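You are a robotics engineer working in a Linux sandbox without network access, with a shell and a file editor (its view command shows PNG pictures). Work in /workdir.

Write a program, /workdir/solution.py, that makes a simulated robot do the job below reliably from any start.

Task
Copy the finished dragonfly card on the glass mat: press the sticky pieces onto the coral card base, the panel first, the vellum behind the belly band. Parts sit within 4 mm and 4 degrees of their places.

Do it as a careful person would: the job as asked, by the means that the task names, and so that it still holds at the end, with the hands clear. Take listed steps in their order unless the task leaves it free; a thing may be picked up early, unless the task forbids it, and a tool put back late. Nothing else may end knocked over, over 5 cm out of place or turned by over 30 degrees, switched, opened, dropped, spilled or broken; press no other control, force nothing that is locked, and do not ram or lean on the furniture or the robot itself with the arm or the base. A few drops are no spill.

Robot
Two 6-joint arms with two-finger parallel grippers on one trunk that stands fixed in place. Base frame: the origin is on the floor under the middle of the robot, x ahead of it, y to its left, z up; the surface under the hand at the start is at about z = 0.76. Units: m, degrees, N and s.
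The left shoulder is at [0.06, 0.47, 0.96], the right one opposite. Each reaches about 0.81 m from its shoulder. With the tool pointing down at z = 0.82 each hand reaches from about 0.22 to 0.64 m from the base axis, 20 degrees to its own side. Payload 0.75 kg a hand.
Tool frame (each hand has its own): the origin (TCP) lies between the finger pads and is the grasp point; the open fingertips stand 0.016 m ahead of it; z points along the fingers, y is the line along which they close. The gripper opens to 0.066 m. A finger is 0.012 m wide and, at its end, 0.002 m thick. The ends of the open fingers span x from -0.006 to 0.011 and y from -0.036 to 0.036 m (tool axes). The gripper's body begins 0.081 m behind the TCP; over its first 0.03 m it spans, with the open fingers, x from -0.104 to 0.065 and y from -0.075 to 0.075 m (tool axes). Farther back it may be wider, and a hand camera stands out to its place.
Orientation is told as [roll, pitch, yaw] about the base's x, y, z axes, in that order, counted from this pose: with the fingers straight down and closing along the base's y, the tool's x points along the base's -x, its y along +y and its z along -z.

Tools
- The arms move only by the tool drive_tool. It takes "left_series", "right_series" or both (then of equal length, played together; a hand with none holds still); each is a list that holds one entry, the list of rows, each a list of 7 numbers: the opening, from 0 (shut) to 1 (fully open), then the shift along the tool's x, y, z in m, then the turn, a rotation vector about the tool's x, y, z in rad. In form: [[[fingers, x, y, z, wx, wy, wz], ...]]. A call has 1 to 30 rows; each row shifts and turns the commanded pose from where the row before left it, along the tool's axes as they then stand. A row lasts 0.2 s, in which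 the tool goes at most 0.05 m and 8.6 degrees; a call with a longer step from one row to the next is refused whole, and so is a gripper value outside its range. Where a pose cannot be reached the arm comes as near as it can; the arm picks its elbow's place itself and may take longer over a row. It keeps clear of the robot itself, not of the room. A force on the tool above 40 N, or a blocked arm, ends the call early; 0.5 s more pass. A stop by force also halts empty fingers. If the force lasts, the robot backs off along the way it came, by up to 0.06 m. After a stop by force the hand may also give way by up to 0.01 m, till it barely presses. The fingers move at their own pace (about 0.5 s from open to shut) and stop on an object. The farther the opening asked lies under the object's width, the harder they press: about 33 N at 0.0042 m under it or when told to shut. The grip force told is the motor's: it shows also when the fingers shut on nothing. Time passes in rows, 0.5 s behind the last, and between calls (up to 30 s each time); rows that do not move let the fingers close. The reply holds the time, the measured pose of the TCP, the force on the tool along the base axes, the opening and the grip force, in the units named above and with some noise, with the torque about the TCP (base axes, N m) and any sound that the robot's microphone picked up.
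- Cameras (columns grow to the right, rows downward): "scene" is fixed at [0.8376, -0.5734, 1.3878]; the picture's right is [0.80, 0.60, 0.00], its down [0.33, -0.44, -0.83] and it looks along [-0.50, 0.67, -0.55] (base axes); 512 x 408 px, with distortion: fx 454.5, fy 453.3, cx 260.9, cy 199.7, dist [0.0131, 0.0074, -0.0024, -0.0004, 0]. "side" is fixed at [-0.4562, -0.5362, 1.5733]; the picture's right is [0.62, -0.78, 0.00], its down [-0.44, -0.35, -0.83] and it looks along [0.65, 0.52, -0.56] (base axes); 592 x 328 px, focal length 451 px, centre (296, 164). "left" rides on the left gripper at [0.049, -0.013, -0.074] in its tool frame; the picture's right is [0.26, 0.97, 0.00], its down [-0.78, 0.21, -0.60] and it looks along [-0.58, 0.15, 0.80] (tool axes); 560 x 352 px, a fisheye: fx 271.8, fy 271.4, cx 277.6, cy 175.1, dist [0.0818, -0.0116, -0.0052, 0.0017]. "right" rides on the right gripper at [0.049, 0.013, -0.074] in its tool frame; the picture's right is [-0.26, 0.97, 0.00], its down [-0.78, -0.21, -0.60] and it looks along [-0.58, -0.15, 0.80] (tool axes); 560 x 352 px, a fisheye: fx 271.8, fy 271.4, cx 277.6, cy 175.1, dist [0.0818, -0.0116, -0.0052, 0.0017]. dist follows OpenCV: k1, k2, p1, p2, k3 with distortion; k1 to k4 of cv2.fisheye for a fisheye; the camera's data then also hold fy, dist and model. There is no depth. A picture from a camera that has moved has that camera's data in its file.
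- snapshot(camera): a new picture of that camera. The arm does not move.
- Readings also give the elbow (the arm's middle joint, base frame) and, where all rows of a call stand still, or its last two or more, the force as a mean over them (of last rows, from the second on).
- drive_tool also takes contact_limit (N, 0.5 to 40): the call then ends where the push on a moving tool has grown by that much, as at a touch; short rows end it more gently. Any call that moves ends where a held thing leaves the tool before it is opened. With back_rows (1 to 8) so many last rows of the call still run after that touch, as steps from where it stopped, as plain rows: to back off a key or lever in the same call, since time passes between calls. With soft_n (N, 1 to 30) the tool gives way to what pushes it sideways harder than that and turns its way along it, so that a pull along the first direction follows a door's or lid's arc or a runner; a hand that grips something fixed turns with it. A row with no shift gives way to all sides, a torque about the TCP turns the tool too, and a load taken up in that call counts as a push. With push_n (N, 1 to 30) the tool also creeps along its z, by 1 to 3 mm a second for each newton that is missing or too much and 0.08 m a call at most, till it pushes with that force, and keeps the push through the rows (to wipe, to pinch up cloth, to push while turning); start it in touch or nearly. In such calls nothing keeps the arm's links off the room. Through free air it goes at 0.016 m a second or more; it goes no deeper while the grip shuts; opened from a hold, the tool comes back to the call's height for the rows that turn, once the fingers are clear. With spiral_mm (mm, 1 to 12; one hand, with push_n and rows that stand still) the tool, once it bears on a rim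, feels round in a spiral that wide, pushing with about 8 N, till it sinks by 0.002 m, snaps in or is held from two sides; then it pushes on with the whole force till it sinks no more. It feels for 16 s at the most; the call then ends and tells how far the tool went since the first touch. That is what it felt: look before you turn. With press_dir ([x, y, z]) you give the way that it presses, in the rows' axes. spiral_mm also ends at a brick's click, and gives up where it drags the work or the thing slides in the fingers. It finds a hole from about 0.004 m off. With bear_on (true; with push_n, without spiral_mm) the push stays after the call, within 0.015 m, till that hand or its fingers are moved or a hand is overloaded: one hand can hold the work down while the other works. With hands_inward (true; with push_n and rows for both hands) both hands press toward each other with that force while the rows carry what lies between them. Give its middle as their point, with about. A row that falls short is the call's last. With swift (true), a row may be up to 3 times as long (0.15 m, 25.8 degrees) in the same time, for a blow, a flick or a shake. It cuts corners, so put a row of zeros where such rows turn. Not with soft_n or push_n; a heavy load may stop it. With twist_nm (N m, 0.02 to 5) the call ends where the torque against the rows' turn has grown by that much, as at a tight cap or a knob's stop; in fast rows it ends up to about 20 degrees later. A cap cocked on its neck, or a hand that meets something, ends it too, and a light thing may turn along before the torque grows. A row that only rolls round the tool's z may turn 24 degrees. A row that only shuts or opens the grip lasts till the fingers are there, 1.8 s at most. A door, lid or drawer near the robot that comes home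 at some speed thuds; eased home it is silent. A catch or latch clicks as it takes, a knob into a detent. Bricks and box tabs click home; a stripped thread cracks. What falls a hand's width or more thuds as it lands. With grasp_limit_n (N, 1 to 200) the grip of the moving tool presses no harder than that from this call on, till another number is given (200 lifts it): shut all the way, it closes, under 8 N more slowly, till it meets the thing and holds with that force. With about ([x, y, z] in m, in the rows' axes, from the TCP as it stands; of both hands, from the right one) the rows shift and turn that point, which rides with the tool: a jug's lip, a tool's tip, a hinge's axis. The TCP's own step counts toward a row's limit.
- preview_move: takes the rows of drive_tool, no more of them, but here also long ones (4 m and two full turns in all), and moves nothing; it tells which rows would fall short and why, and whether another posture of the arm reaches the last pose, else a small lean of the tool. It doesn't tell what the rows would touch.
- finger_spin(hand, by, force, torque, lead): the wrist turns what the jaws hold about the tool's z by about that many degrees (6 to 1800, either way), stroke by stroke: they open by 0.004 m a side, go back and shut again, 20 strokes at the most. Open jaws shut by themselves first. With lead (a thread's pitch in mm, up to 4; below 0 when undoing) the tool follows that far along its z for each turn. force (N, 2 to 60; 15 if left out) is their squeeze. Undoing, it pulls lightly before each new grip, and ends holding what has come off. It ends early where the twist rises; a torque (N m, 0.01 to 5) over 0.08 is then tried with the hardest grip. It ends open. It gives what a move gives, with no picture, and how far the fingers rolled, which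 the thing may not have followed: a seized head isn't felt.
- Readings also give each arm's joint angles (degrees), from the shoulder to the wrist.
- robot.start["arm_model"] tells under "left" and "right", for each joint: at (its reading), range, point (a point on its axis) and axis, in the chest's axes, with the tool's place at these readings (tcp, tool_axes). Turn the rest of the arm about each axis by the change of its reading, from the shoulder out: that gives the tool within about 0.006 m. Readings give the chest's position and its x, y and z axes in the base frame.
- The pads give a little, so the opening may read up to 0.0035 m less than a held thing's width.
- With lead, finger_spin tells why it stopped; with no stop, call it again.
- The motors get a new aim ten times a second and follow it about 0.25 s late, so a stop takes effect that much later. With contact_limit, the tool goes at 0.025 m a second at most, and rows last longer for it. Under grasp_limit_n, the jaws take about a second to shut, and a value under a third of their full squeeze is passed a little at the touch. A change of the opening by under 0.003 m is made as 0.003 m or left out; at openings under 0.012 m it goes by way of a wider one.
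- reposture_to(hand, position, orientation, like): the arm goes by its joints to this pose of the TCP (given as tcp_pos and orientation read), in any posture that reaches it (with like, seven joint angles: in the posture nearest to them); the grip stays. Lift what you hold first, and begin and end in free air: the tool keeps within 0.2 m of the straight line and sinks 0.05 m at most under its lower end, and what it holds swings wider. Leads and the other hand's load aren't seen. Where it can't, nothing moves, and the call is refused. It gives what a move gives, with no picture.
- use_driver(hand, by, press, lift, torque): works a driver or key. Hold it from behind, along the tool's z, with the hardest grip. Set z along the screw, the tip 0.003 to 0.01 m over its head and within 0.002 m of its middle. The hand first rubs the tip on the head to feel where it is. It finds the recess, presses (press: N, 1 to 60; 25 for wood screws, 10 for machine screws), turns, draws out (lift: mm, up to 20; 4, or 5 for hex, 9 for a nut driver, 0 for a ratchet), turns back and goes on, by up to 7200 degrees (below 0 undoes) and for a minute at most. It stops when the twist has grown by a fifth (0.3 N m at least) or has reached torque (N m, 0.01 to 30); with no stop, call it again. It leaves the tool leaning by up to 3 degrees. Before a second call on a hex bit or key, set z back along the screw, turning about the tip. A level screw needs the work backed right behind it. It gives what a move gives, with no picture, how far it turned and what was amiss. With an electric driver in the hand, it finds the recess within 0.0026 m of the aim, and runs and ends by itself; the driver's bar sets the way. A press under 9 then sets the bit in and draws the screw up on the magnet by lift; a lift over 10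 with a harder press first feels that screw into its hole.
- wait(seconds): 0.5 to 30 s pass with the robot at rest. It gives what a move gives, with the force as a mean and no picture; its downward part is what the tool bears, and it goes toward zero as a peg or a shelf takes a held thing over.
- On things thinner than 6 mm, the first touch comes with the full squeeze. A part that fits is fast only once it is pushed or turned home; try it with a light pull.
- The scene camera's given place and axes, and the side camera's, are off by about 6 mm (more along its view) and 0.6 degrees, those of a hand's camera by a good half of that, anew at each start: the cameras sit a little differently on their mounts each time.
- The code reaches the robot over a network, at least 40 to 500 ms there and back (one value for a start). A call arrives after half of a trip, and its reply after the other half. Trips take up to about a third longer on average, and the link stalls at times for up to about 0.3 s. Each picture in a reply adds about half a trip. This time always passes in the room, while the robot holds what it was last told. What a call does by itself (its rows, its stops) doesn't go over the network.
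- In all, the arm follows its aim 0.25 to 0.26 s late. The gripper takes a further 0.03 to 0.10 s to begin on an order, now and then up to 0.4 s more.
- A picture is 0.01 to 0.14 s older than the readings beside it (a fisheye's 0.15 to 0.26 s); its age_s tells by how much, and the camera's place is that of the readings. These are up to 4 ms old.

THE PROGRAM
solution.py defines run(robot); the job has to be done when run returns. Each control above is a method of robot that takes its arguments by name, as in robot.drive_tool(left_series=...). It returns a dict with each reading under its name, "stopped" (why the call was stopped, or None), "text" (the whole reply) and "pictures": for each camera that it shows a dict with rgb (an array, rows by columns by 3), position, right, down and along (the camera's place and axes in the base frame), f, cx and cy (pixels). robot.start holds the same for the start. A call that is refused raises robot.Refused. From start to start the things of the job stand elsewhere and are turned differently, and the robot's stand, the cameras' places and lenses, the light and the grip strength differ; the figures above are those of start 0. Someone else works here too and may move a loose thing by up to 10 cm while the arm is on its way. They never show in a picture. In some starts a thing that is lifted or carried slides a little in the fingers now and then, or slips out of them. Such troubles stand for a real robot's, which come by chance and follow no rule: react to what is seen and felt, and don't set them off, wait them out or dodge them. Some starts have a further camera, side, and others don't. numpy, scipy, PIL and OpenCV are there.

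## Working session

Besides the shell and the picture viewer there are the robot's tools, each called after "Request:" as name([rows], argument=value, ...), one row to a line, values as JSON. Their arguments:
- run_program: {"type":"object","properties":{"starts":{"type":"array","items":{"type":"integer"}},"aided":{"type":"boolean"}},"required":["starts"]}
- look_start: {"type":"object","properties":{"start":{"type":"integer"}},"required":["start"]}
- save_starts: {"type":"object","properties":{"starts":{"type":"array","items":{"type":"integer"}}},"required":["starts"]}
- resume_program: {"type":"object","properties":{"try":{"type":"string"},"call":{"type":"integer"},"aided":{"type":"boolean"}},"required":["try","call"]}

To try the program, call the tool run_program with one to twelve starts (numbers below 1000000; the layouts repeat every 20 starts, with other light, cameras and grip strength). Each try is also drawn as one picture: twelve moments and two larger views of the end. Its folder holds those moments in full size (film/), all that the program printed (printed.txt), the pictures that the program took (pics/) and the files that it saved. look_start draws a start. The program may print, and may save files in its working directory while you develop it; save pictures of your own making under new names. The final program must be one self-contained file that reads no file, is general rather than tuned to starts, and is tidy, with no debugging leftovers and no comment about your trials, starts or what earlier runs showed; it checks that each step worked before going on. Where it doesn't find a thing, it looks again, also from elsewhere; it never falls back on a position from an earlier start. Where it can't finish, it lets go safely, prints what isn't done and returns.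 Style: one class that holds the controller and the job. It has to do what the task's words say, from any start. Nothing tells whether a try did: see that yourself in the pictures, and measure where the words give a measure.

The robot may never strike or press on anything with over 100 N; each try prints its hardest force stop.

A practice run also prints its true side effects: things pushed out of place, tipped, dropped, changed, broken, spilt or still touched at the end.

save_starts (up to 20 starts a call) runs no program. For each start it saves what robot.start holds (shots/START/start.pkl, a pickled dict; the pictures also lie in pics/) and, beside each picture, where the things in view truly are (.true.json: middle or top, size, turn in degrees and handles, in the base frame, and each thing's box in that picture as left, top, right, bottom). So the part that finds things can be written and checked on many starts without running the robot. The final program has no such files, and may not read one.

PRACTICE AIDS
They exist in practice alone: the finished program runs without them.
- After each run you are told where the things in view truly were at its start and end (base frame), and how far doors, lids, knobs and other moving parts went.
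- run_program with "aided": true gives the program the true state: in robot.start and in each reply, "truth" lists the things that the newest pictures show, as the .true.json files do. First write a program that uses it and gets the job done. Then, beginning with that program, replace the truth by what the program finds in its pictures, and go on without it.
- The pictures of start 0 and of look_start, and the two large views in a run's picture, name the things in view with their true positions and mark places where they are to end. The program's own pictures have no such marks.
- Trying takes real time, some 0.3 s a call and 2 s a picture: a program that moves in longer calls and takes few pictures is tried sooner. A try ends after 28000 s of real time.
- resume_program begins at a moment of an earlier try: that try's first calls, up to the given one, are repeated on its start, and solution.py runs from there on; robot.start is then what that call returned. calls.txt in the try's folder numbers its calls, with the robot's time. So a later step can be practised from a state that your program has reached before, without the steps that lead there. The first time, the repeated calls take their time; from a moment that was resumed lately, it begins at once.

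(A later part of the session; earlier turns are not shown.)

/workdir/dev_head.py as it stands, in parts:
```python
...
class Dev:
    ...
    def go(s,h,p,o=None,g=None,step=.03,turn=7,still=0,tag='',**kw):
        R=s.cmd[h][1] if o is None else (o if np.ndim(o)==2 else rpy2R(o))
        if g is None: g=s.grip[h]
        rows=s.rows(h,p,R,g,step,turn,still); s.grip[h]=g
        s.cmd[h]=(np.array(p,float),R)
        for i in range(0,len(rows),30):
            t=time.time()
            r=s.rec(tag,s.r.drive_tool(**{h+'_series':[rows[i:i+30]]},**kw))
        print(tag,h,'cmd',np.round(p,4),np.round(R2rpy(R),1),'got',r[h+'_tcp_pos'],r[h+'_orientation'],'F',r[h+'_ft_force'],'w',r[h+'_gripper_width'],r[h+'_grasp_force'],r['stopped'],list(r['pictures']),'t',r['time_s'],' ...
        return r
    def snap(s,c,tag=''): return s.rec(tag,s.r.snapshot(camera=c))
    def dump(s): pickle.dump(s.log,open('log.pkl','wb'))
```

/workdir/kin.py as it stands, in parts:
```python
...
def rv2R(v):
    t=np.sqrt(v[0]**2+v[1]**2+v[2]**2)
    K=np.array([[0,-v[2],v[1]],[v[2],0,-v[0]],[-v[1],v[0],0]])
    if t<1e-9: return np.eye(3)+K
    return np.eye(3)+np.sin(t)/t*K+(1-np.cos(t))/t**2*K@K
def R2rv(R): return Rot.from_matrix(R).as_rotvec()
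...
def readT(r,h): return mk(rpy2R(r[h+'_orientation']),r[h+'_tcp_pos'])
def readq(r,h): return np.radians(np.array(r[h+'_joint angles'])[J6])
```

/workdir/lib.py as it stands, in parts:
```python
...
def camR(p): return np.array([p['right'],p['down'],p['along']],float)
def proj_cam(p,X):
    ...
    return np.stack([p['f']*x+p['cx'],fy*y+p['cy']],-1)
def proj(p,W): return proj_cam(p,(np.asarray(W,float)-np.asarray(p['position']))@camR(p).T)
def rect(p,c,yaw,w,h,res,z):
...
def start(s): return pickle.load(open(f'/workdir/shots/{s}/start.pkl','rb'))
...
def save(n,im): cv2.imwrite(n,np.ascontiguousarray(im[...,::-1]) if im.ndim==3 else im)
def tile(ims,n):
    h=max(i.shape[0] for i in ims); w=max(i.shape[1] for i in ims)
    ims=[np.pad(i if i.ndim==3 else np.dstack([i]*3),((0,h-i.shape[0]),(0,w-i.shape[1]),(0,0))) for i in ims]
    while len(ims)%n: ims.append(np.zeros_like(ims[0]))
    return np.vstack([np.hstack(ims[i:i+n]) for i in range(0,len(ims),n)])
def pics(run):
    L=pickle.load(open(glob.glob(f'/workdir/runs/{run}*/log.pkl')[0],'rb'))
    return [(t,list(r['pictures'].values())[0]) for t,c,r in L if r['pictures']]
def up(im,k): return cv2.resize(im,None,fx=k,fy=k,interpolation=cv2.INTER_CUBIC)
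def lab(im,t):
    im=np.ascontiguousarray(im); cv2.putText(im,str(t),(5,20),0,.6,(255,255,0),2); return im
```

View /workdir/v/a.png

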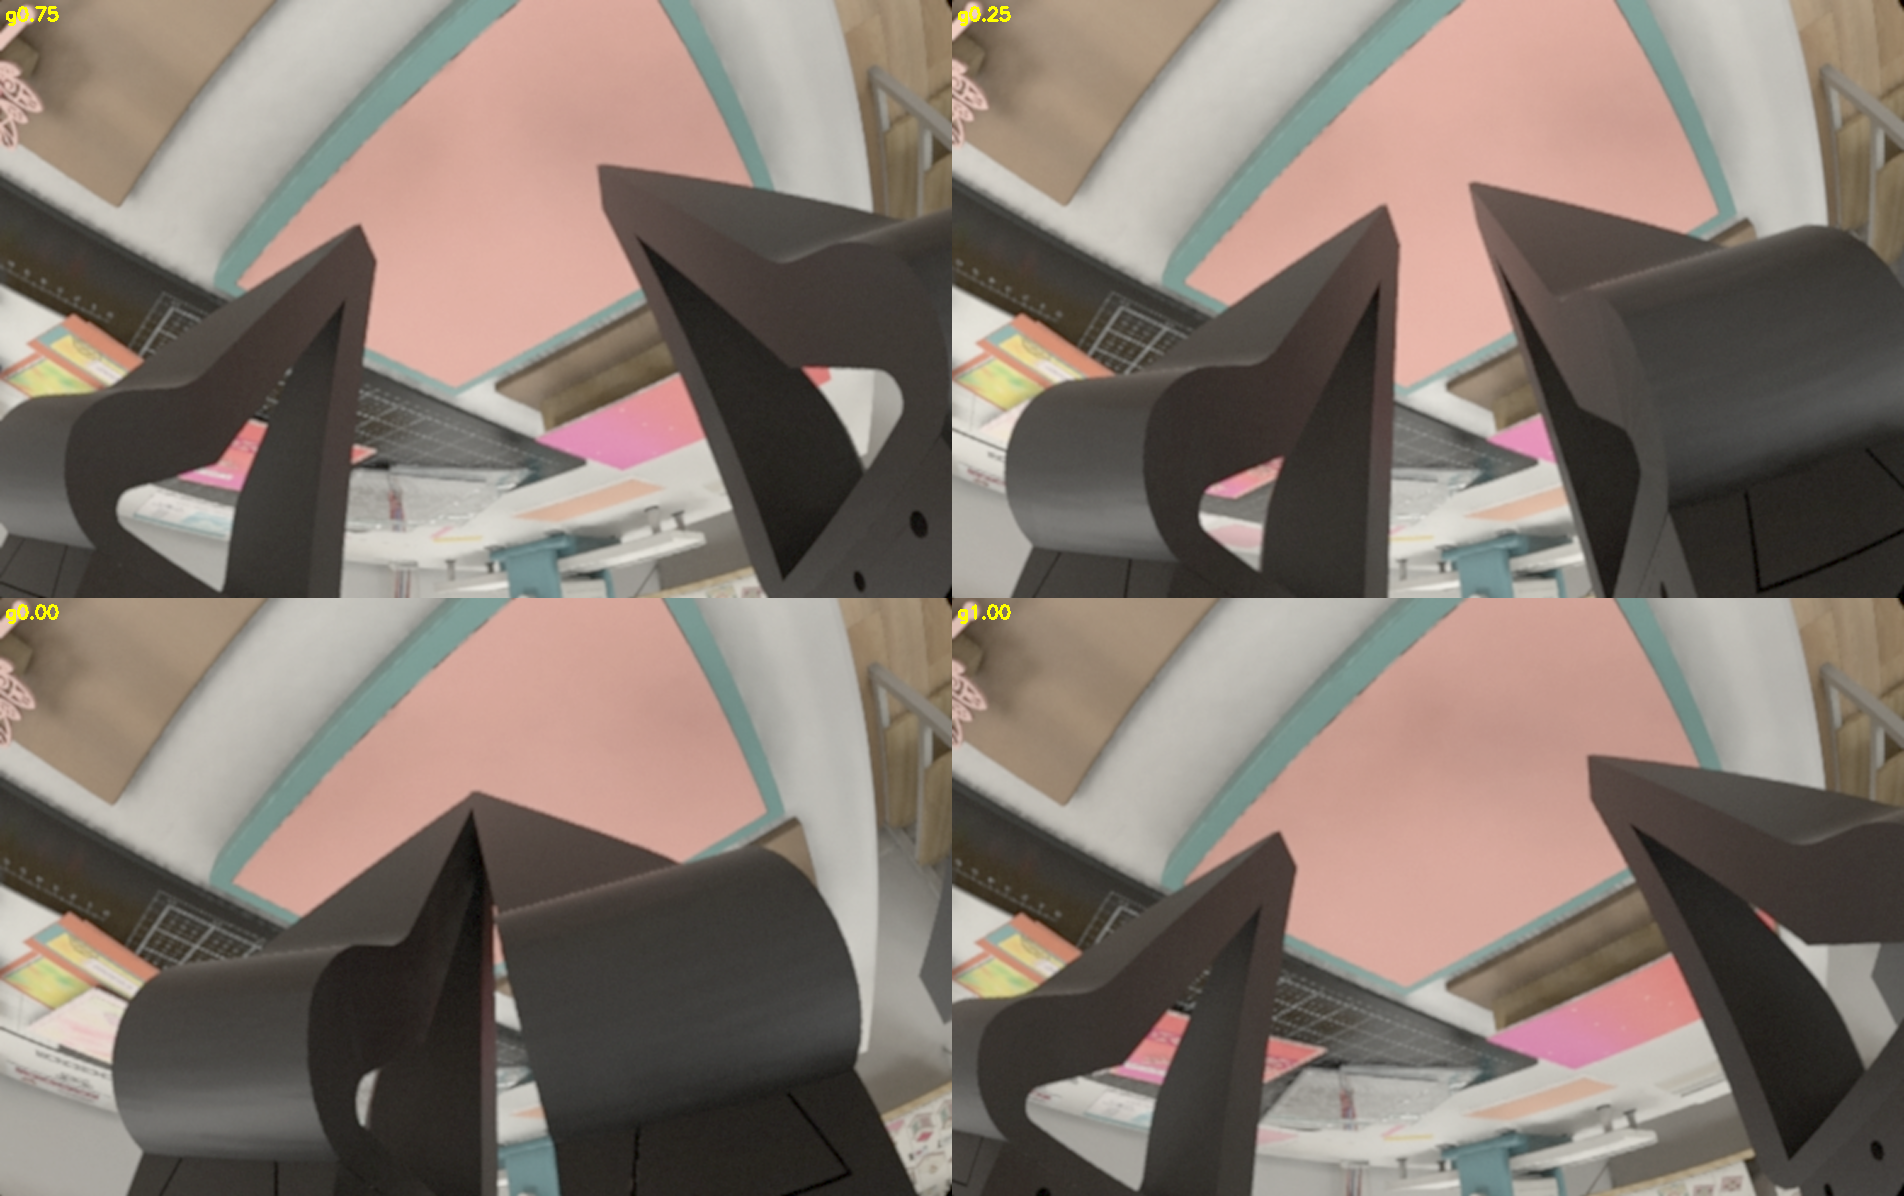

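```bash
cd /workdir; cat > fit.py <<'E'
from lib import *; from kin import *
from scipy.optimize import least_squares
np.set_printoptions(precision=2,suppress=True,linewidth=200)
def camT(p): return mk(Rot.from_matrix(camR(p).T).as_matrix(),p['position'])
def ap(T,X): return X@T[:3,:3].T+T[:3,3]
def exp6(x): return mk(rv2R(x[3:]),x[:3])
def log6(T): return np.r_[T[:3,3],R2rv(T[:3,:3])]
def Rz(a): return rv2R([0,0,a])
def place(x,y,z,yaw): return mk(Rz(np.radians(yaw)),[x,y,z])
def rect_edges(w,h,z=0,step=.003,c=(0,0),inset=.002):
    P=[];N=[]
    for n,half,L in (((1,0),w/2,h),((-1,0),w/2,h),((0,1),h/2,w),((0,-1),h/2,w)):
        n=np.array(n,float);t=np.array([-n[1],n[0]])
        for s in np.linspace(-L/2+inset,L/2-inset,max(2,int(L/step))):
            P.append([*(n*half+t*s+c),z]);N.append([*n,0])
    return np.array(P),np.array(N)
def sample(img,q):
    q=q.astype(np.float32); return cv2.remap(img,q[...,0],q[...,1],cv2.INTER_LINEAR,borderMode=cv2.BORDER_REPLICATE)
def search(p,feat,mask,Pc,Nc,Tc,reach,thr):
    u=proj_cam(p,Pc); t=proj_cam(p,Pc+Tc*1e-4)-u; o=proj_cam(p,Pc+Nc*1e-4)-u
    t/=np.linalg.norm(t,axis=1)[:,None]+1e-12; n=np.c_[-t[:,1],t[:,0]]; n*=np.sign((n*o).sum(1))[:,None]
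    s=np.arange(-reach-2,reach+2.01,.5); q=u[:,None]+s[None,:,None]*n[:,None]
    f=sum(sample(feat,q+k*t[:,None]) for k in (-1,0,1))/3
    H,W=feat.shape
    ok=(sample(mask.astype(np.float32),q)>.99)&(q[...,0]>1)&(q[...,0]<W-2)&(q[...,1]>1)&(q[...,1]<H-2)
    g=f[:,:-4]-f[:,4:]; g=np.where(ok[:,:-4]&ok[:,4:],g,-1e3); s=s[2:-2]
    i=np.clip(g.argmax(1),1,len(s)-2); r=np.arange(len(u))
    a,b,c=g[r,i-1],g[r,i],g[r,i+1]
    good=(b>thr)&(b>=a)&(b>=c)&(a>-500)&(c>-500)&(Pc[:,2]>0)
    d=s[i]+.5*np.clip(.5*(a-c)/np.minimum(a-2*b+c,-1e-6),-1,1)
    return u+d[:,None]*n,n,good
def fit(p,groups,T0,mask,reaches=(20,10,5,3,2),prior=(.02,.1)):
    # T0: object -> camera
    T=T0.copy()
    for reach in reaches:
        P=[];M=[];Nn=[]
        for (X,N,feat,thr) in groups:
            Tg=np.cross(N,[0,0,1.])
            m,n,g=search(p,feat,mask,ap(T,X),N@T[:3,:3].T,Tg@T[:3,:3].T,reach,thr)
            P.append(X[g]);M.append(m[g]);Nn.append(n[g])
        P,M,Nn=map(np.vstack,(P,M,Nn))
        def res(x):
            Tn=exp6(x)@T
            return np.r_[((proj_cam(p,ap(Tn,P))-M)*Nn).sum(1),log6(Tn@inv(T0))/np.repeat(prior,3)*.3]
        s=least_squares(res,np.zeros(6),loss='cauchy',f_scale=max(.3,reach/6),x_scale=[.001]*3+[.01]*3)
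        T=exp6(s.x)@T
    return T,s.fun[:-6],M
def notfinger(rgb):
    f=cv2.GaussianBlur(rgb.astype(np.float32),(0,0),1)
    return cv2.erode((f.max(2)>70).astype(np.uint8),np.ones((5,5)))
E
cat > t1.py <<'E'
from fit import *
import sys
L=pickle.load(open('runs/005_start0/log.pkl','rb'))
st=L[0][2]; W=place(.385,.1,.778,-90); out=[];D=[]
A=Arm(st,'right')
for t,c,r in L[1:]:
    if 'right_tcp_pos' in r: last=r; continue
    p=r['pictures']['right']; f=p['rgb'].astype(np.float32); C=camT(p); T=readT(last,'right')
    E=inv(T)@C
    X,N=rect_edges(.133,.181)
    To,res,M=fit(p,[(X,N,f[...,0]-f[...,1],10)],inv(C)@W,notfinger(p['rgb']),reaches=(30,20,10,5,3,2))
    Ct=W@inv(To); Tt=Ct@inv(E)
    print(t.ljust(6),len(res),'%.2f'%np.median(abs(res)),'dp',(Tt[:3,3]-T[:3,3])*1e3,'dR world',np.degrees(R2rv(Tt[:3,:3]@T[:3,:3].T)),'dq',np.degrees(A.ik(Tt,readq(last,'right'))[0]-A.ik(T,readq(last,'right'))[0]),np.degrees(readq(last,'right')).round())
    im=up(p['rgb'],1); 
    for m in M: cv2.circle(im,tuple(m.round().astype(int)),1,(0,255,0))
    out.append(lab(im,t))
print(np.round(E,4).tolist())
save('v/a.png',tile(out[:9],3))
E
python3 t1.py
```

```text
c0     110 0.04 dp [ 3.18  1.88 -2.67] dR world [-0.11 -2.71 -0.54] dq [ 0.66 -2.33  5.16 -2.47 -4.08  0.66] [ 60.  57.  16.   0. 106.  60.]
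c1     105 0.04 dp [ 2.37  1.56 -4.51] dR world [-0.45 -2.87  0.23] dq [ 0.82 -0.31  1.48 -2.7  -2.19  0.82] [60. 54. 40.  0. 89. 60.]
c2     105 0.05 dp [ 2.4   1.64 -4.28] dR world [-0.41 -2.83  0.49] dq [ 0.8  -0.14  1.14 -2.69 -2.03  0.76] [60. 54. 45.  0. 83. 60.]
c3     145 0.05 dp [ 2.34  1.59 -3.83] dR world [-0.39 -2.82  0.71] dq [ 0.83  0.04  0.71 -2.75 -1.66  0.81] [63. 51. 52. -0. 79. 62.]
c4     102 0.05 dp [ 2.11  1.75 -4.18] dR world [-0.41 -2.88  0.36] dq [ 0.84 -0.31  1.45 -2.72 -2.23  0.82] [59. 54. 41. -0. 84. 59.]
c5     85 0.05 dp [ 2.56  1.31 -4.32] dR world [-0.44 -2.88  0.69] dq [ 0.81 -0.15  1.15 -2.75 -2.12  0.79] [58. 52. 51. -0. 80. 58.]
c6     107 0.05 dp [ 2.53  1.81 -4.16] dR world [-0.43 -2.77 -0.03] dq [ 0.75 -0.84  2.51 -2.63 -2.65  0.71] [60. 65. 21. -0. 94. 60.]
c7     102 0.05 dp [ 2.28  1.36 -4.06] dR world [-0.5  -2.9   0.31] dq [ 0.82 -0.4   1.57 -2.75 -2.19  0.79] [59. 57. 37. -0. 88. 59.]
c8     165 0.05 dp [ 3.36  5.29 -4.44] dR world [-0.38 -2.92  0.35] dq [ 0.91  1.05 -1.17 -2.7  -1.02  0.81] [59. 56. 39.  0. 87. 14.]
c9     159 0.04 dp [ 2.    8.86 -4.27] dR world [-0.4  -2.66  0.3 ] dq [ 1.13  2.32 -3.68 -2.48  0.37  0.98] [ 59.  56.  39.  -0.  87. -31.]
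c10    176 0.05 dp [-1.98 10.16 -4.2 ] dR world [-0.6  -2.48  0.44] dq [ 1.54  1.99 -3.01 -2.41  0.31  1.38] [ 59.  53.  44.  -0.  85. -81.]
c11    163 0.03 dp [ 1.92  9.16 -4.3 ] dR world [-0.38 -2.61  0.26] dq [ 1.14  2.36 -3.68 -2.45  0.35  0.95] [ 59.  54.  39.  -0.  87. -32.]
c12    148 0.03 dp [ 2.51  6.68 -5.6 ] dR world [-0.43 -2.8  -0.39] dq [ 0.99 -5.76 12.7  -2.59 -8.04  0.85] [ 58.  66.  15.   3. 106.  -2.]
c13    153 0.04 dp [ 0.12  9.29 -1.9 ] dR world [-0.1  -2.31  1.28] dq [ 1.07  1.12 -1.34 -2.76 -1.    1.07] [58. 33. 84.  8. 36. -8.]
c14    161 0.04 dp [ 1.15  7.18 -6.66] dR world [-0.78 -2.38  0.5 ] dq [ 1.15  1.28 -1.46 -2.57 -1.03  1.06] [ 53.  41.  65.  22.  64. -18.]
c15    159 0.04 dp [ 2.76  8.94 -0.32] dR world [ 0.21 -2.6   1.23] dq [ 0.86  1.07 -1.34 -2.57 -0.93  0.64] [ 64.  40.  66. -14.  62.  10.]
c16    116 0.04 dp [ 1.58  2.79 -4.84] dR world [-0.4  -2.64  0.79] dq [ 0.85  0.31  0.47 -2.72 -1.86  0.78] [58. 41. 66.  5. 61. 55.]
g0.75  137 0.04 dp [ 1.99  7.81 -3.13] dR world [-0.21 -2.5   0.83] dq [ 0.97  1.23 -1.6  -2.54 -0.79  0.84] [58. 46. 61.  5. 60. -4.]
g0.50  128 0.05 dp [ 1.92  7.94 -3.49] dR world [-0.2  -2.57  0.8 ] dq [ 1.    1.25 -1.56 -2.62 -0.89  0.92] [58. 46. 61.  5. 60. -4.]
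g0.25  120 0.04 dp [ 2.06  7.81 -3.34] dR world [-0.2  -2.48  0.83] dq [ 0.95  1.27 -1.63 -2.51 -0.8   0.81] [58. 46. 61.  5. 60. -4.]
g0.00  105 0.05 dp [ 1.74  7.67 -3.54] dR world [-0.09 -2.63  0.79] dq [ 1.    1.08 -1.2  -2.61 -1.21  0.91] [58. 46. 61.  5. 60. -4.]
g1.00  141 0.04 dp [ 1.92  7.79 -3.38] dR world [-0.2  -2.52  0.84] dq [ 0.98  1.23 -1.56 -2.56 -0.85  0.84] [58. 46. 61.  5. 60. -4.]
[[-0.2551, -0.7764, -0.5764, 0.0488], [0.9669, -0.2052, -0.1516, 0.012], [-0.0006, -0.596, 0.803, -0.0741], [0.0, 0.0, 0.0, 1.0]]
```

```bash
cd /workdir; cat > e4.py <<'E'
def run(robot):
    d=Dev(robot)
    d.log.append(('start',None,robot.start))
    def v(h,p,o,tag,snap=True,**k):
        d.go(h,p,o,tag=tag,still=2,**k)
        if snap: d.snap(h,tag)
    d.go('left',[.33,.36,1.0],[0,0,0])
    rng=np.random.default_rng(0)
    d.go('right',[.36,-.13,.90],[0,30,-90])
    v('right',[.36,-.16,.88],[0,30,-90],'board')
    for n,p in (('vel',[.296,-.127]),('band',[.351,-.132]),('lab',[.401,-.192]),('but',[.312,-.227]),('small',[.45,-.194]),('large',[.432,-.088])):
        v('right',[p[0],p[1]-.03,.825],[0,30,-90],n)
    for base in ([.35,-.13,.84],[.34,.09,.83]):
        p=np.array(base); v('right',p,[0,30,-90],'h')
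        for ax in (2,0,1):
            for s in [1]*7+[-1]*9+[1]*2:
                p=p.copy(); p[ax]+=s*(.003 if ax==2 else .002); v('right',p,[0,30,-90],'h%d'%ax,False)
    v('right',[.43,.12,.83],[0,36,-120],'far')
    d.dump()
    for o in ([90,-60,0],):
        pass
E
cat dev_head.py e4.py > solution.py; sed -i 's/^        print(tag,h,/        if tag[:1]!="h": print(tag,h,/' solution.py
```

```text
(no output)
```

Request:
run_program(starts=[0], aided=true)

```text
start 0: the program ran to its end; ended at 206 s after 130 calls; force stops 0; side effects: none; picture: runs/006_start0/film.png
truly, at the start (base frame, m): embossed coral panel middle [0.377, 0.284, 0.799], turned -90.0 degrees; vellum strip middle [0.296, -0.127, 0.782], turned -95.0 degrees; pearled belly band middle [0.351, -0.132, 0.783], turned -95.0 degrees; sentiment label middle [0.401, -0.192, 0.783], turned -95.0 degrees; die-cut butterfly middle [0.312, -0.227, 0.784], turned -95.0 degrees; small dragonfly middle [0.45, -0.194, 0.784], turned -95.0 degrees; large dragonfly middle [0.432, -0.088, 0.784], turned -95.0 degrees; topper board middle [0.371, -0.134, 0.771], turned -95.0 degrees; coral card base middle [0.385, 0.1, 0.777], turned -90.0 degrees; card platform middle [0.385, 0.1, 0.769], turned -90.0 degrees; yellow blending tool middle [0.56, -0.255, 0.796], turned -90.0 degrees; pink dye pad lid middle [0.586, -0.105, 0.778], turned -67.0 degrees; pink dye ink pad middle [0.586, -0.105, 0.773], turned -67.0 degrees; coral dye pad lid middle [0.602, -0.143, 0.778], turned -67.0 degrees; panel board middle [0.377, 0.284, 0.779], turned -90.0 degrees; coral dye ink pad middle [0.602, -0.143, 0.773], turned -67.0 degrees
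truly, at the end (base frame, m): embossed coral panel middle [0.377, 0.284, 0.799], turned -90.0 degrees; vellum strip middle [0.296, -0.127, 0.782], turned -95.0 degrees; pearled belly band middle [0.351, -0.132, 0.783], turned -95.0 degrees; sentiment label middle [0.401, -0.192, 0.783], turned -95.0 degrees; die-cut butterfly middle [0.312, -0.227, 0.784], turned -95.0 degrees; small dragonfly middle [0.45, -0.194, 0.784], turned -95.0 degrees; large dragonfly middle [0.432, -0.088, 0.784], turned -95.0 degrees; coral card base middle [0.385, 0.1, 0.777], turned -90.0 degrees; card platform middle [0.385, 0.1, 0.769], turned -90.0 degrees; panel board middle [0.377, 0.284, 0.779], turned -90.0 degrees; orange card flap middle [0.634, 0.026, 0.768], turned to -0.0 degrees (shut 0.0, open 178.0); topper board middle [0.371, -0.134, 0.771], turned -95.0 degrees; glass craft mat middle [0.696, 0.097, 0.763], turned -91.0 degrees; dragonfly greeting card front middle [0.699, 0.149, 0.771], turned to -0.0 degrees (shut 0.0, open 178.0); dragonfly greeting card middle [0.699, 0.148, 0.769], turned -86.0 degrees; orange greeting card middle [0.676, 0.012, 0.767], turned -112.0 degrees
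truly, parts that move: orange card flap turns from 0 (shut) to 178 (open) degrees: -0 at the start, -0 to -0 on the way, -0 at the end; dragonfly greeting card front turns from 0 (shut) to 178 (open) degrees: -0 at the start, -0 to -0 on the way, -0 at the end
 left cmd [0.33 0.36 1.  ] [0. 0. 0.] got [0.3306, 0.3587, 0.9971] [-0.1, 1.1, -0.1] F [10.9, -4.4, 3.1] w 0.0659 0.0 None [] t 2.6 1.6s
 right cmd [ 0.36 -0.13  0.9 ] [ -0.  30. -90.] got [0.3608, -0.1283, 0.9077] [1.1, 30.5, -88.6] F [0.0, 1.0, 4.8] w 0.0659 0.1 None [] t 6.3 2.0s
board right cmd [ 0.36 -0.16  0.88] [ -0.  30. -90.] got [0.3589, -0.1586, 0.8817] [0.1, 30.2, -89.5] F [4.2, 2.8, 1.2] w 0.0659 0.0 None [] t 8.1 1.4s
vel right cmd [ 0.296 -0.157  0.825] [ -0.  30. -90.] got [0.299, -0.1537, 0.8306] [0.9, 30.9, -89.3] F [2.3, 0.3, 4.6] w 0.0659 0.0 None [] t 10.8 1.3s
band right cmd [ 0.351 -0.162  0.825] [ -0.  30. -90.] got [0.3499, -0.1596, 0.8291] [0.7, 30.5, -89.3] F [-8.0, -5.0, 1.5] w 0.0659 0.1 None [] t 13.3 1.1s
lab right cmd [ 0.401 -0.222  0.825] [ -0.  30. -90.] got [0.4004, -0.2181, 0.8287] [0.3, 30.6, -89.8] F [-8.3, -2.4, 2.6] w 0.0659 0.1 None [] t 16.0 1.5s
but right cmd [ 0.312 -0.257  0.825] [ -0.  30. -90.] got [0.3113, -0.2544, 0.8201] [-1.1, 30.1, -90.5] F [8.9, 2.4, -6.3] w 0.0659 0.0 None [] t 18.9 1.5s
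small right cmd [ 0.45  -0.224  0.825] [ -0.  30. -90.] got [0.4485, -0.2204, 0.8297] [0.3, 30.5, -89.6] F [-9.9, -2.7, 2.2] w 0.0659 0.0 None [] t 22.0 1.6s
large right cmd [ 0.432 -0.118  0.825] [ -0.  30. -90.] got [0.4317, -0.118, 0.8303] [-0.1, 30.4, -89.9] F [-8.4, -6.0, 3.5] w 0.0659 0.0 None [] t 24.9 1.2s
far right cmd [0.43 0.12 0.83] [   0.   36. -120.] got [0.4297, 0.1187, 0.8332] [-0.4, 36.1, -119.7] F [-12.4, -18.5, 1.3] w 0.0659 0.0 None [] t 205.5 1.6s
```

```bash
cd /workdir; cat > t2.py <<'E'
from fit import *
L=pickle.load(open('runs/006_start0/log.pkl','rb'))
st=L[0][2];A=Arm(st,'right')
X=[];Y=[]
k=0
for t,c,r in L[2:]:
    if 'right_tcp_pos' not in r: continue
    T=readT(r,'right'); q=A.ik(T,readq(r,'right'))[0]; Tc=mk(c['right'][1],c['right'][0]); qc=A.ik(Tc,q)[0]
    _,J,_=A.fk(q,True); tau=J.T@np.r_[r['right_ft_force'],r['right_wrist_torque']]
    X.append(np.degrees(qc-q));Y.append(tau)
    if t[:1]=='h':
        k+=1
        if k==1 or k==56: q0=q;p0=Tc[:3,3]
        if k>55 and k<=93: print(t.ljust(2),((Tc[:3,3]-p0)*1e3).round(),((T[:3,3]-p0)*1e3).round(1),'q',np.degrees(q-q0)[:3],'qc-q',np.degrees(qc-q))
X=np.array(X);Y=np.array(Y)
for j in range(6):
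    a=np.polyfit(X[:,j],Y[:,j],1); print(j,a,np.std(Y[:,j]-np.polyval(a,X[:,j])),np.corrcoef(X[:,j],Y[:,j])[0,1], X[:,j].min(),X[:,j].max())
P=pics('006')[1:]
save('v/a.png',tile([lab(up(p['rgb'],1.1),t) for t,p in P[:9]],3))
E
python3 t2.py
```

```text
h  [0. 0. 0.] [ 3.  -0.8  3.7] q [0. 0. 0.] qc-q [ 0.24  0.3   0.15  0.26 -0.22  0.07]
h2 [0. 0. 3.] [ 1.9 -0.9  3.1] q [ 0.1   0.09 -0.16] qc-q [ 0.14 -0.06  0.21  0.34 -0.23 -0.08]
h2 [0. 0. 6.] [ 1.5 -1.4  3. ] q [ 0.09  0.1  -0.23] qc-q [ 0.15 -0.33  0.17  0.26 -0.19 -0.02]
h2 [0. 0. 9.] [ 1.1 -2.   3.2] q [ 0.08  0.13 -0.43] qc-q [ 0.16 -0.62  0.26  0.27 -0.36  0.04]
h2 [ 0.  0. 12.] [ 0.7 -2.5  3. ] q [ 0.11  0.11 -0.43] qc-q [ 0.13 -0.86  0.13  0.29 -0.19  0.01]
h2 [ 0.  0. 15.] [ 0.2 -3.3  3.1] q [ 0.11  0.08 -0.5 ] qc-q [ 0.13 -1.08  0.07  0.32 -0.25 -0.03]
h2 [ 0.  0. 18.] [-0.2 -3.8  3.3] q [ 0.12  0.05 -0.55] qc-q [ 0.12 -1.3  -0.02  0.3  -0.17  0.05]
h2 [ 0.  0. 21.] [-0.3 -4.1  4.4] q [ 0.13 -0.   -0.73] qc-q [ 0.11 -1.48  0.02  0.39 -0.21 -0.07]
h2 [ 0.  0. 18.] [ 0.2 -3.6  5.1] q [ 0.11  0.02 -0.9 ] qc-q [ 0.12 -1.27  0.32  0.52 -0.6  -0.2 ]
h2 [ 0.  0. 15.] [ 0.6 -3.   5.7] q [ 0.14 -0.04 -0.84] qc-q [ 0.1  -0.96  0.4   0.69 -0.67 -0.44]
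h2 [ 0.  0. 12.] [ 1.1 -1.8  6.6] q [ 0.13 -0.04 -0.87] qc-q [ 0.11 -0.7   0.57  0.56 -0.7  -0.27]
h2 [0. 0. 9.] [ 1.2 -1.2  5.8] q [ 0.16 -0.06 -0.57] qc-q [ 0.07 -0.44  0.4   0.54 -0.42 -0.31]
h2 [0. 0. 6.] [ 1.5 -0.7  5.9] q [ 0.13 -0.08 -0.44] qc-q [ 0.11 -0.15  0.38  0.38 -0.43 -0.15]
h2 [0. 0. 3.] [ 1.8 -0.3  5.4] q [ 0.15 -0.09 -0.25] qc-q [ 0.08  0.12  0.3   0.48 -0.31 -0.29]
h2 [0. 0. 0.] [2.1 0.3 5.4] q [ 0.13 -0.03 -0.3 ] qc-q [ 0.11  0.32  0.45  0.4  -0.51 -0.14]
h2 [ 0.  0. -3.] [2.2 0.6 4.7] q [ 0.15  0.02 -0.21] qc-q [ 0.09  0.54  0.46  0.51 -0.57 -0.3 ]
h2 [ 0.  0. -6.] [2.1 0.6 1.8] q [ 0.17  0.3  -0.2 ] qc-q [ 0.06  0.53  0.54  0.66 -0.7  -0.45]
h2 [ 0.  0. -3.] [2.1 0.6 1.5] q [ 0.17  0.33 -0.19] qc-q [ 0.06  0.23  0.44  0.5  -0.33 -0.22]
h2 [0. 0. 0.] [ 1.9 -0.2  0.8] q [ 0.12  0.38 -0.21] qc-q [ 0.12 -0.09  0.37  0.31 -0.27  0.07]
h0 [2. 0. 0.] [ 2.2 -0.6  0.7] q [ 0.07  0.41 -0.28] qc-q [-0.01  0.11  0.    0.36 -0.17 -0.13]
h0 [4. 0. 0.] [ 4.9 -0.4  3.4] q [-0.16  0.46 -0.9 ] qc-q [ 0.04  0.29  0.17  0.41 -0.41 -0.3 ]
h0 [6. 0. 0.] [6.3 0.3 4.8] q [-0.25  0.5  -1.21] qc-q [-0.05  0.47  0.04  0.38 -0.2  -0.36]
h0 [8. 0. 0.] [8.8 0.1 4.3] q [-0.49  0.86 -1.83] qc-q [ 0.    0.34  0.21  0.41 -0.38 -0.27]
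h0 [10.  0.  0.] [11.  -0.5  4.7] q [-0.7   0.96 -2.1 ] qc-q [ 0.04  0.49  0.02  0.42 -0.3  -0.31]
h0 [12.  0.  0.] [12.8  0.   3.8] q [-0.83  1.34 -2.67] qc-q [-0.01  0.34  0.12  0.43 -0.25 -0.34]
h0 [14.  0.  0.] [14.7  0.5  4.1] q [-0.97  1.64 -3.31] qc-q [-0.04  0.28  0.29  0.48 -0.34 -0.44]
h0 [12.  0.  0.] [14.8  0.6  4.1] q [-0.98  1.68 -3.37] qc-q [ 0.14  0.01  0.83  0.49 -0.64 -0.36]
h0 [10.  0.  0.] [12.7  0.1  1.4] q [-0.85  1.66 -2.83] qc-q [ 0.19 -0.22  0.75  0.31 -0.56 -0.02]
h0 [8. 0. 0.] [10.7 -0.8 -1.7] q [-0.69  1.67 -2.32] qc-q [ 0.2  -0.46  0.7   0.44 -0.54 -0.11]
h0 [6. 0. 0.] [ 8.3 -1.7 -4.8] q [-0.52  1.62 -1.65] qc-q [ 0.21 -0.64  0.48  0.38 -0.38  0.04]
h0 [4. 0. 0.] [ 5.8 -2.5 -7.8] q [-0.34  1.57 -1.01] qc-q [ 0.21 -0.83  0.29  0.34 -0.25  0.17]
h0 [2. 0. 0.] [ 4.  -2.9 -9.7] q [-0.19  1.59 -0.72] qc-q [ 0.25 -1.07  0.44  0.38 -0.39  0.19]
h0 [0. 0. 0.] [  0.9  -2.7 -11.8] q [ 0.08  1.61 -0.4 ] qc-q [ 0.16 -1.32  0.55  0.42 -0.48  0.02]
h0 [-2.  0.  0.] [ -0.3  -2.2 -11.8] q [ 0.19  1.55 -0.24] qc-q [ 0.23 -1.48  0.82  0.27 -0.58  0.09]
h0 [-4.  0.  0.] [ -2.9  -2.4 -14.1] q [0.43 1.54 0.19] qc-q [ 0.18 -1.69  0.82  0.36 -0.54 -0.07]
h0 [-2.  0.  0.] [ -2.9  -2.4 -13.9] q [0.43 1.52 0.19] qc-q [-0.01 -1.45  0.4   0.38 -0.31 -0.2 ]
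h0 [0. 0. 0.] [ -1.8  -2.7 -12.9] q [0.33 1.48 0.07] qc-q [-0.09 -1.18  0.09  0.46 -0.2  -0.39]
h1 [0. 2. 0.] [-0.5 -0.7 -9.4] q [ 0.3   1.5  -0.61] qc-q [ 0.05 -0.84  0.04  0.31 -0.24 -0.07]
0 [-0.99  0.04] 0.602680080706752 -0.2170835358287515 -0.3753680412732794 0.3049629981134223
1 [-0.71 -0.05] 1.178512339782312 -0.43980464977658396 -2.241040736814737 0.7389601757686604
2 [-5.04  1.21] 1.6274398232772194 -0.7433255755237985 -0.8130416959379226 0.9514990966371113
3 [ 0.06 -0.02] 0.2040486263149373 0.12106007548495115 -1.135794532873436 0.691718534287874
4 [1.59 0.46] 1.3751984285304466 0.26894643668198204 -0.7026259620159996 0.2612815691852894
5 [ 0.02 -0.  ] 0.041784639553157074 0.17564759900210633 -0.447704630923149 0.9299735978737617
```

View /workdir/v/a.png

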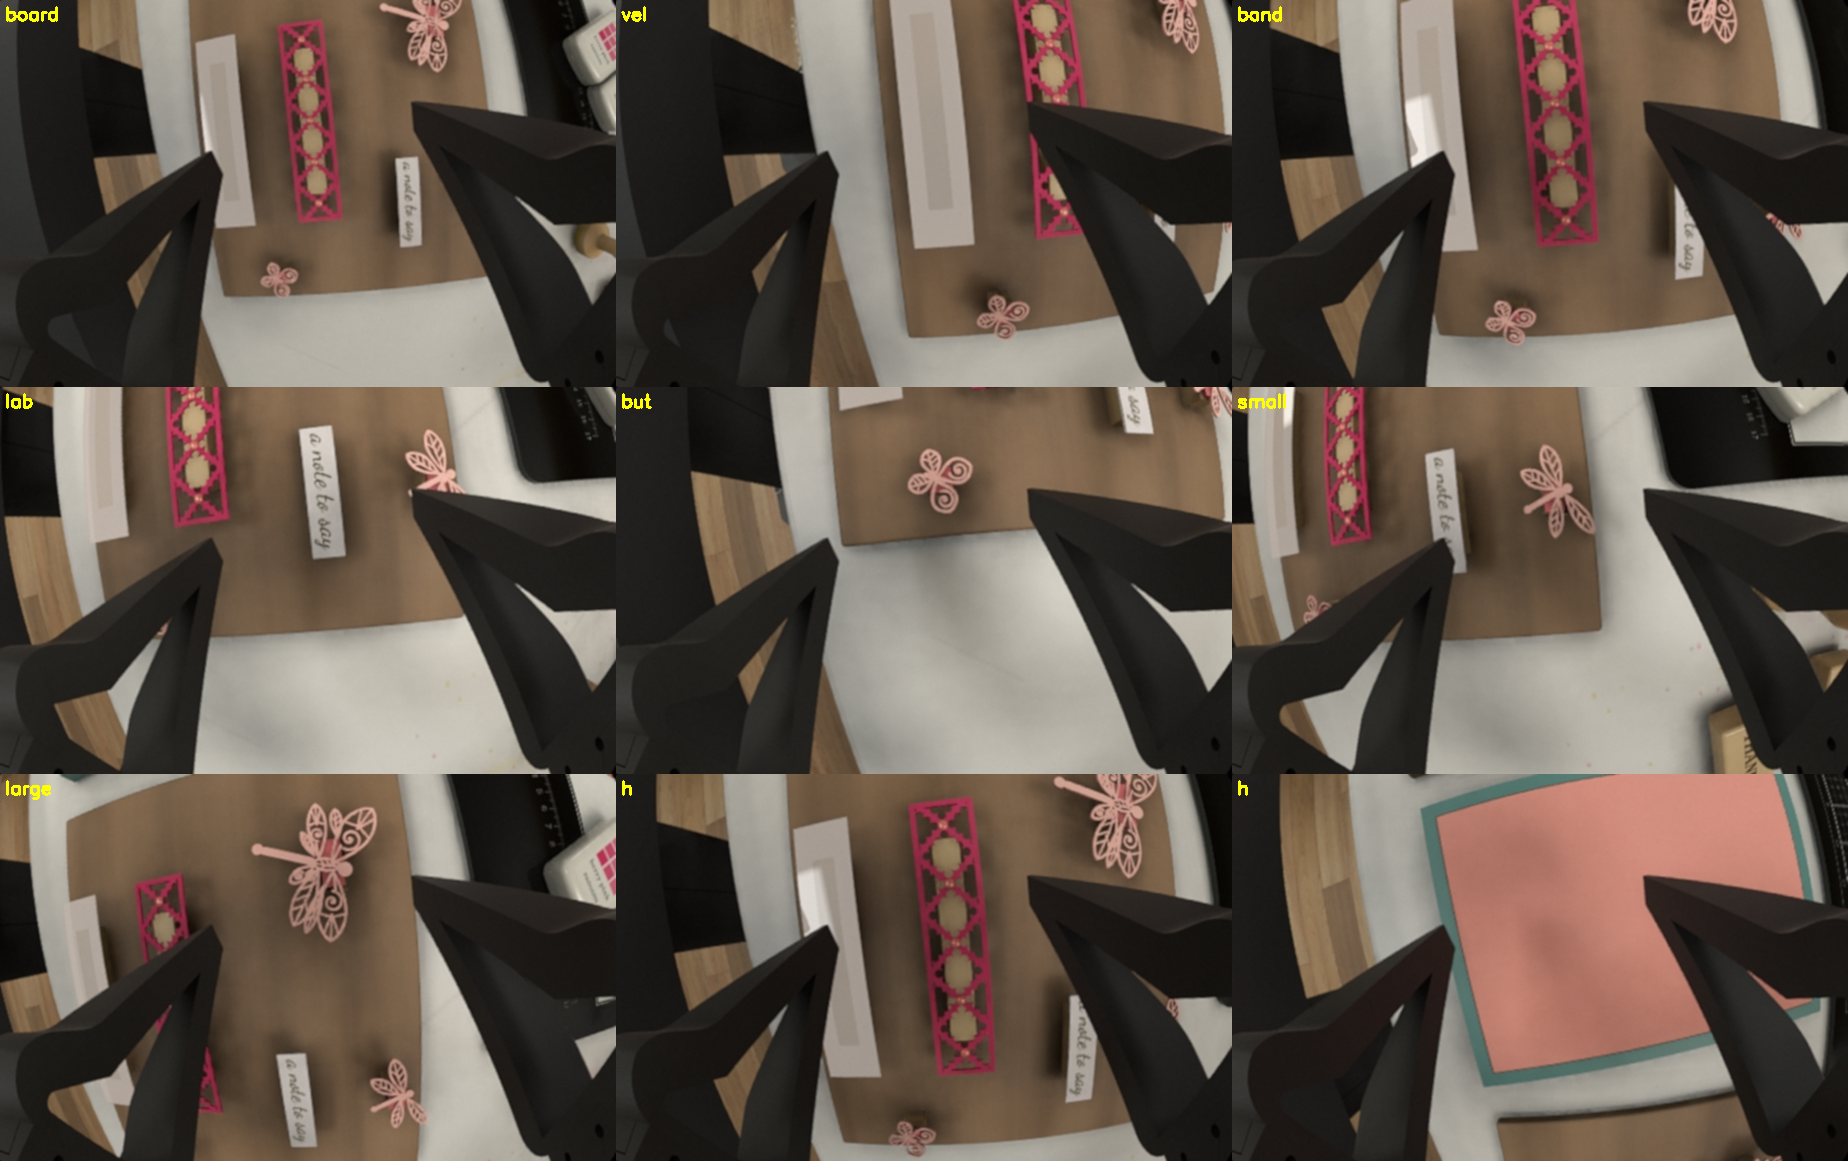

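```bash
cd /workdir; cat > t3.py <<'E'
from fit import *
def rays(p,u):
    u=np.asarray(u,float); x=(u[...,0]-p['cx'])/p['f']; y=(u[...,1]-p['cy'])/p['fy']; td=np.hypot(x,y); th=td.copy(); d=p['dist']
    for i in range(20):
        t2=th*th; th=td/(1+t2*(d[0]+t2*(d[1]+t2*(d[2]+t2*d[3]))))
    return np.stack([x/td*np.sin(th),y/td*np.sin(th),np.cos(th)],-1)
L=pickle.load(open('runs/005_start0/log.pkl','rb'))
st=L[0][2]; W=place(.385,.1,.778,-90); D=[]; A=Arm(st,'right'); G=[]
for t,c,r in L[1:]:
    if 'right_tcp_pos' in r: last=r; continue
    p=r['pictures']['right']; f=p['rgb'].astype(np.float32); C=camT(p); T=readT(last,'right'); E=inv(T)@C
    X,N=rect_edges(.133,.181)
    To,res,M=fit(p,[(X,N,f[...,0]-f[...,1],10)],inv(C)@W,notfinger(p['rgb']),reaches=(30,20,10,5,3,2))
    D.append((A.ik(T,readq(last,'right'))[0],W@inv(To),E))
    if t[0]=='g': G.append((p,last['right_gripper_width']))
E0=mk(Rot.from_matrix([d[2][:3,:3] for d in D]).mean().as_matrix(),np.mean([d[2][:3,3] for d in D],0))
print('E0',E0[:3,3]*1e3)
def r1(x):
    out=[]
    for q,C,_ in D:
        e=log6(inv(A.fk(q+x[:6])@exp6(x[6:12])@E0)@mk(np.eye(3),x[12:15])@C); out+=list(e/np.repeat([.0005,.002],3))
    return np.r_[out,x[:6]/.04,x[6:9]/.004,x[9:12]/.006,x[12:15]/.003]
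s=least_squares(r1,np.zeros(15)); x=s.x
print('delta',np.degrees(x[:6]),'eps',x[6:9]*1e3,np.degrees(x[9:12]),x[12:]*1e3,'rms',np.sqrt((s.fun[:-15].reshape(-1,6)**2).mean(0))*[.5,.5,.5,.115,.115,.115])
E1=exp6(x[6:12])@E0
p=G[-1][0]
def tri(ul,ur):
    a=rays(p,ul)@E1[:3,:3].T; b=rays(p,ur)@E1[:3,:3].T; o=E1[:3,3]; m=np.array([1,-1,1])
    t=np.linalg.lstsq(np.c_[a*m,-b],o-o*m,rcond=None)[0]; return o+b*t[1]
Ap=tri((193,137.6),(374.7,93));Bp=tri((202.4,158.8),(376,117)); print(Ap*1e3,Bp*1e3)
Ap=np.array([.009,.0335,.016]);Bp=np.array([-.003,.033,.016])
def at(u,k,v):
    a=rays(p,u)@E1[:3,:3].T;o=E1[:3,3]; return o+a*(v-o[k])/a[k]
for u in ((94.7,227.6),(546,127.6)): print([at(u,2,z)*1e3 for z in (-.02,-.03,-.04)])
for u in ((177,351),(484,341)): print([at(u,2,z)*1e3 for z in (-.02,-.04,-.06)])
pickle.dump((E0,E1,G),open('v/fing.pkl','wb'))
E
python3 t3.py
```

```text
E0 [ 48.56  12.2  -73.96]
delta [ 0.79 -0.05  0.09 -2.59 -0.91  0.68] eps [-3.88 -2.66  3.35] [-0.07 -0.23  0.02] [ 3.39 -2.39  1.29] rms [0.23 0.24 0.37 0.1  0.06 0.04]
[ 5.27 35.38 21.53] [-3.06 34.33 18.79]
[array([  3.25, -61.73, -20.  ]), array([ 11.52, -47.61, -30.  ]), array([ 19.8 , -33.49, -40.  ])]
[array([  5.33,  74.4 , -20.  ]), array([ 13.19,  61.52, -30.  ]), array([ 21.05,  48.65, -40.  ])]
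[array([-108.8 ,  -96.54,  -20.  ]), array([-47.82, -54.5 , -40.  ]), array([ 13.17, -12.46, -60.  ])]
[array([-199.71,  119.97,  -20.  ]), array([-102.67,   76.14,  -40.  ]), array([ -5.63,  32.32, -60.  ])]
```

```bash
cd /workdir; cat > t4.py <<'E'
from fit import *
E0,E1,G=pickle.load(open('v/fing.pkl','rb'))
def rays(p,u):
    u=np.asarray(u,float); x=(u[...,0]-p['cx'])/p['f']; y=(u[...,1]-p['cy'])/p['fy']; td=np.hypot(x,y); th=td.copy(); d=p['dist']
    for i in range(20):
        t2=th*th; th=td/(1+t2*(d[0]+t2*(d[1]+t2*(d[2]+t2*d[3]))))
    return np.stack([x/td*np.sin(th),y/td*np.sin(th),np.cos(th)],-1)
p=G[-1][0]; o=E1[:3,3]; m=np.array([1,-1,1])
def plane(u,v,mir):
    n=np.cross(*(rays(p,[u,v])@E1[:3,:3].T)); n/=np.linalg.norm(n)
    return (n*m,n@o) if mir else (n,n@o)
def line(l,r,k,vals):
    (n1,d1),(n2,d2)=plane(*l,True),plane(*r,False)
    return [np.linalg.solve([n1,n2,np.eye(3)[k]],[d1,d2,v]) for v in vals]
Al,Bl,Ol,Il=(193,137.6),(202.4,158.8),(94.7,227.6),(177,351); Ar,Br,Or,Ir=(374.7,93),(376,117),(546,127.6),(484,341)
Ls=np.array([line((Al,Ol),(Ar,Or),2,(.017,-.015)),line((Al,Bl),(Ar,Br),0,(.003,-.001)),line((Bl,Il),(Br,Ir),2,(.015,-.025))])
Ls[1]=[[.0035,.0345,.020],[-.0015,.0345,.020]]
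Ls[:,:,1]-=.033
print(Ls*1e3)
CEN=np.array([0.003,.008,-.002])
def pts(Ls,w):
    P=[];N=[];T=[];I=[]
    for sg in (1,-1):
        for i,(a,b) in enumerate(Ls):
            for t in np.linspace(0,1,6 if i==1 else 20):
                f=lambda v:(v+[0,w/2,0])*[1,sg,1]
                P.append(f(a+(b-a)*t));T.append((b-a)*[1,sg,1]/np.linalg.norm(b-a));n=f(a+(b-a)*t)-f(CEN);N.append(n/np.linalg.norm(n));I.append(i)
    return map(np.array,(P,N,T,I))
def lum(p): return -np.log(p['rgb'].astype(np.float32).max(2)+20)*50
def lum(p): return -p['rgb'].astype(np.float32).max(2)
if __name__=='__main__':
  E=E1.copy(); L0=Ls.copy()
  G=[g for g in G if g[1]>.02]
  for reach in (8,5,3,2,2):
    obs=[]
    for p,w in G:
        P,N,T,I=pts(Ls,w); Ei=inv(E)
        obs.append(search(p,lum(p),np.ones(p['rgb'].shape[:2]),ap(Ei,P),N@Ei[:3,:3].T,T@Ei[:3,:3].T,reach,25))
    def res(x):
        Ln=Ls+x[:18].reshape(3,2,3); Ei=inv(exp6(x[18:])@E); out=[]
        for (p,w),(mm,n,g) in zip(G,obs):
            P=next(pts(Ln,w)); out+=list((((proj_cam(p,ap(Ei,P))-mm)*n).sum(1))[g])
        return np.r_[out,(Ln-L0).ravel()/.005*.2,log6(exp6(x[18:])@E@inv(E1))/[.0001,.002,.0001,.001,.003,.003]*.2]
    s=least_squares(res,np.zeros(24),loss='cauchy',f_scale=reach/6,x_scale=1e-3); Ls=Ls+s.x[:18].reshape(3,2,3); E=exp6(s.x[18:])@E
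    print(len(s.fun),np.median(abs(s.fun)),np.percentile(abs(s.fun),90))
  print((Ls*1e3).reshape(3,6),log6(E@inv(E0))*1e3)
  out=[]
  for p,w in G:
    im=up(p['rgb'],3)
    for u in proj_cam(p,ap(inv(E),next(pts(Ls,w)))): cv2.circle(im,tuple((u*3+1).round().astype(int)),2,(0,255,0))
    out.append(im[200:900,300:1600])
  save('v/a.png',out[0])
  # all starts
  R=[]
  for s_ in range(20):
    st=start(s_)
    for h in ('left','right'):
        p=st['pictures'][h]; En=inv(readT(st,h))@camT(p); E=En.copy(); P,N,T,I=pts(Ls,st[h+'_gripper_width'])
        for reach in (25,15,8,4,2,2):
            Ei=inv(E); mm,n,g=search(p,lum(p),np.ones(p['rgb'].shape[:2]),ap(Ei,P),N@Ei[:3,:3].T,T@Ei[:3,:3].T,reach,15)
            def res(x):
                Ex=mk(rv2R(x[3:])@En[:3,:3],En[:3,3]+x[:3])
                return np.r_[((proj_cam(p,ap(inv(Ex),P))-mm)*n).sum(1)[g],x/np.repeat([.004,.005],3)*.3]
            s=least_squares(res,np.r_[E[:3,3]-En[:3,3],R2rv(E[:3,:3]@En[:3,:3].T)],loss='cauchy',f_scale=reach/6,x_scale=1e-3); x=s.x; E=mk(rv2R(x[3:])@En[:3,:3],En[:3,3]+x[:3])
        R.append(np.r_[x[:3]*1e3,np.degrees(x[3:]),g.sum(),np.median(abs(s.fun)),En[:3,3]*1e3])
  R=np.array(R); print(R[:10]); print(np.median(R[0::2],0),np.median(R[1::2],0),R.mean(0),R.std(0),sep='\n')
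  pickle.dump(Ls,open('v/Ls.pkl','wb'))
E
python3 t4.py
```

```text
[[[ 11.19 -10.17  17.  ]
  [ 38.11 -56.39 -15.  ]]

 [[  3.5    1.5   20.  ]
  [ -1.5    1.5   20.  ]]

 [[ -7.14   2.99  15.  ]
  [-26.99  10.18 -25.  ]]]
138 0.0679235648197476 0.20302675098988676
146 0.07718542239920217 0.2545719620021901
143 0.06791630624374057 0.19358388070933644
144 0.050208130751602964 0.1900806243997692
148 0.05763109381041693 0.22187082792007157
[[ 11.19 -10.17  17.    38.11 -56.39 -15.  ]
 [  3.84  -0.04  15.52  -1.19  -0.16  15.11]
 [ -2.25   0.06  13.55 -17.08   4.17 -27.41]] [-3.88 -2.92  3.35 -1.88 -4.06  1.4 ]
[[ -1.99   0.19   2.61  -0.5   -0.14  -0.1   49.     0.06  48.06 -12.68 -74.01]
 [ -2.22  -6.17   4.85  -0.78  -0.17  -1.7   47.     0.11  47.82  12.25 -73.98]
 [ -1.3    1.16   0.77  -0.41  -0.03  -0.4   46.     0.08  48.21 -12.43 -73.7 ]
 [ -0.8    1.81  -0.17   0.44  -0.04   0.69  52.     0.13  48.29  13.17 -73.66]
 [  2.19   0.35   0.42   0.38   0.26  -0.33  45.     0.1   48.39 -12.39 -73.62]
 [ -0.08  -1.63   2.64  -0.68   0.09  -1.51  49.     0.06  47.73  12.62 -74.23]
 [  1.11  -1.95  -5.02  -0.32   0.14   0.06  44.     0.08  48.32 -12.28 -73.94]
 [ -1.78   1.63  -3.    -0.14   0.26   0.01  49.     0.08  48.    13.02 -74.11]
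 [ -2.23   3.11  -1.55  -0.37  -0.01  -0.07  49.     0.06  48.56 -13.61 -73.89]
 [ -5.78   3.18   2.46   0.3   -0.3    1.37  51.     0.11  49.05  12.21 -73.94]]
[ -0.56  -0.91  -1.21  -0.24  -0.01  -0.06  45.5    0.08  48.58 -12.48 -73.83]
[ -1.5   -0.49   1.05  -0.01  -0.01   0.02  49.     0.08  48.12  13.19 -73.95]
[ -0.97   0.15  -0.62  -0.03   0.11   0.37  47.05   0.09  48.43   0.24 -73.89]
[ 2.4   4.27  6.47  1.04  0.74  2.2   4.96  0.03  0.53 12.87  0.18]
```

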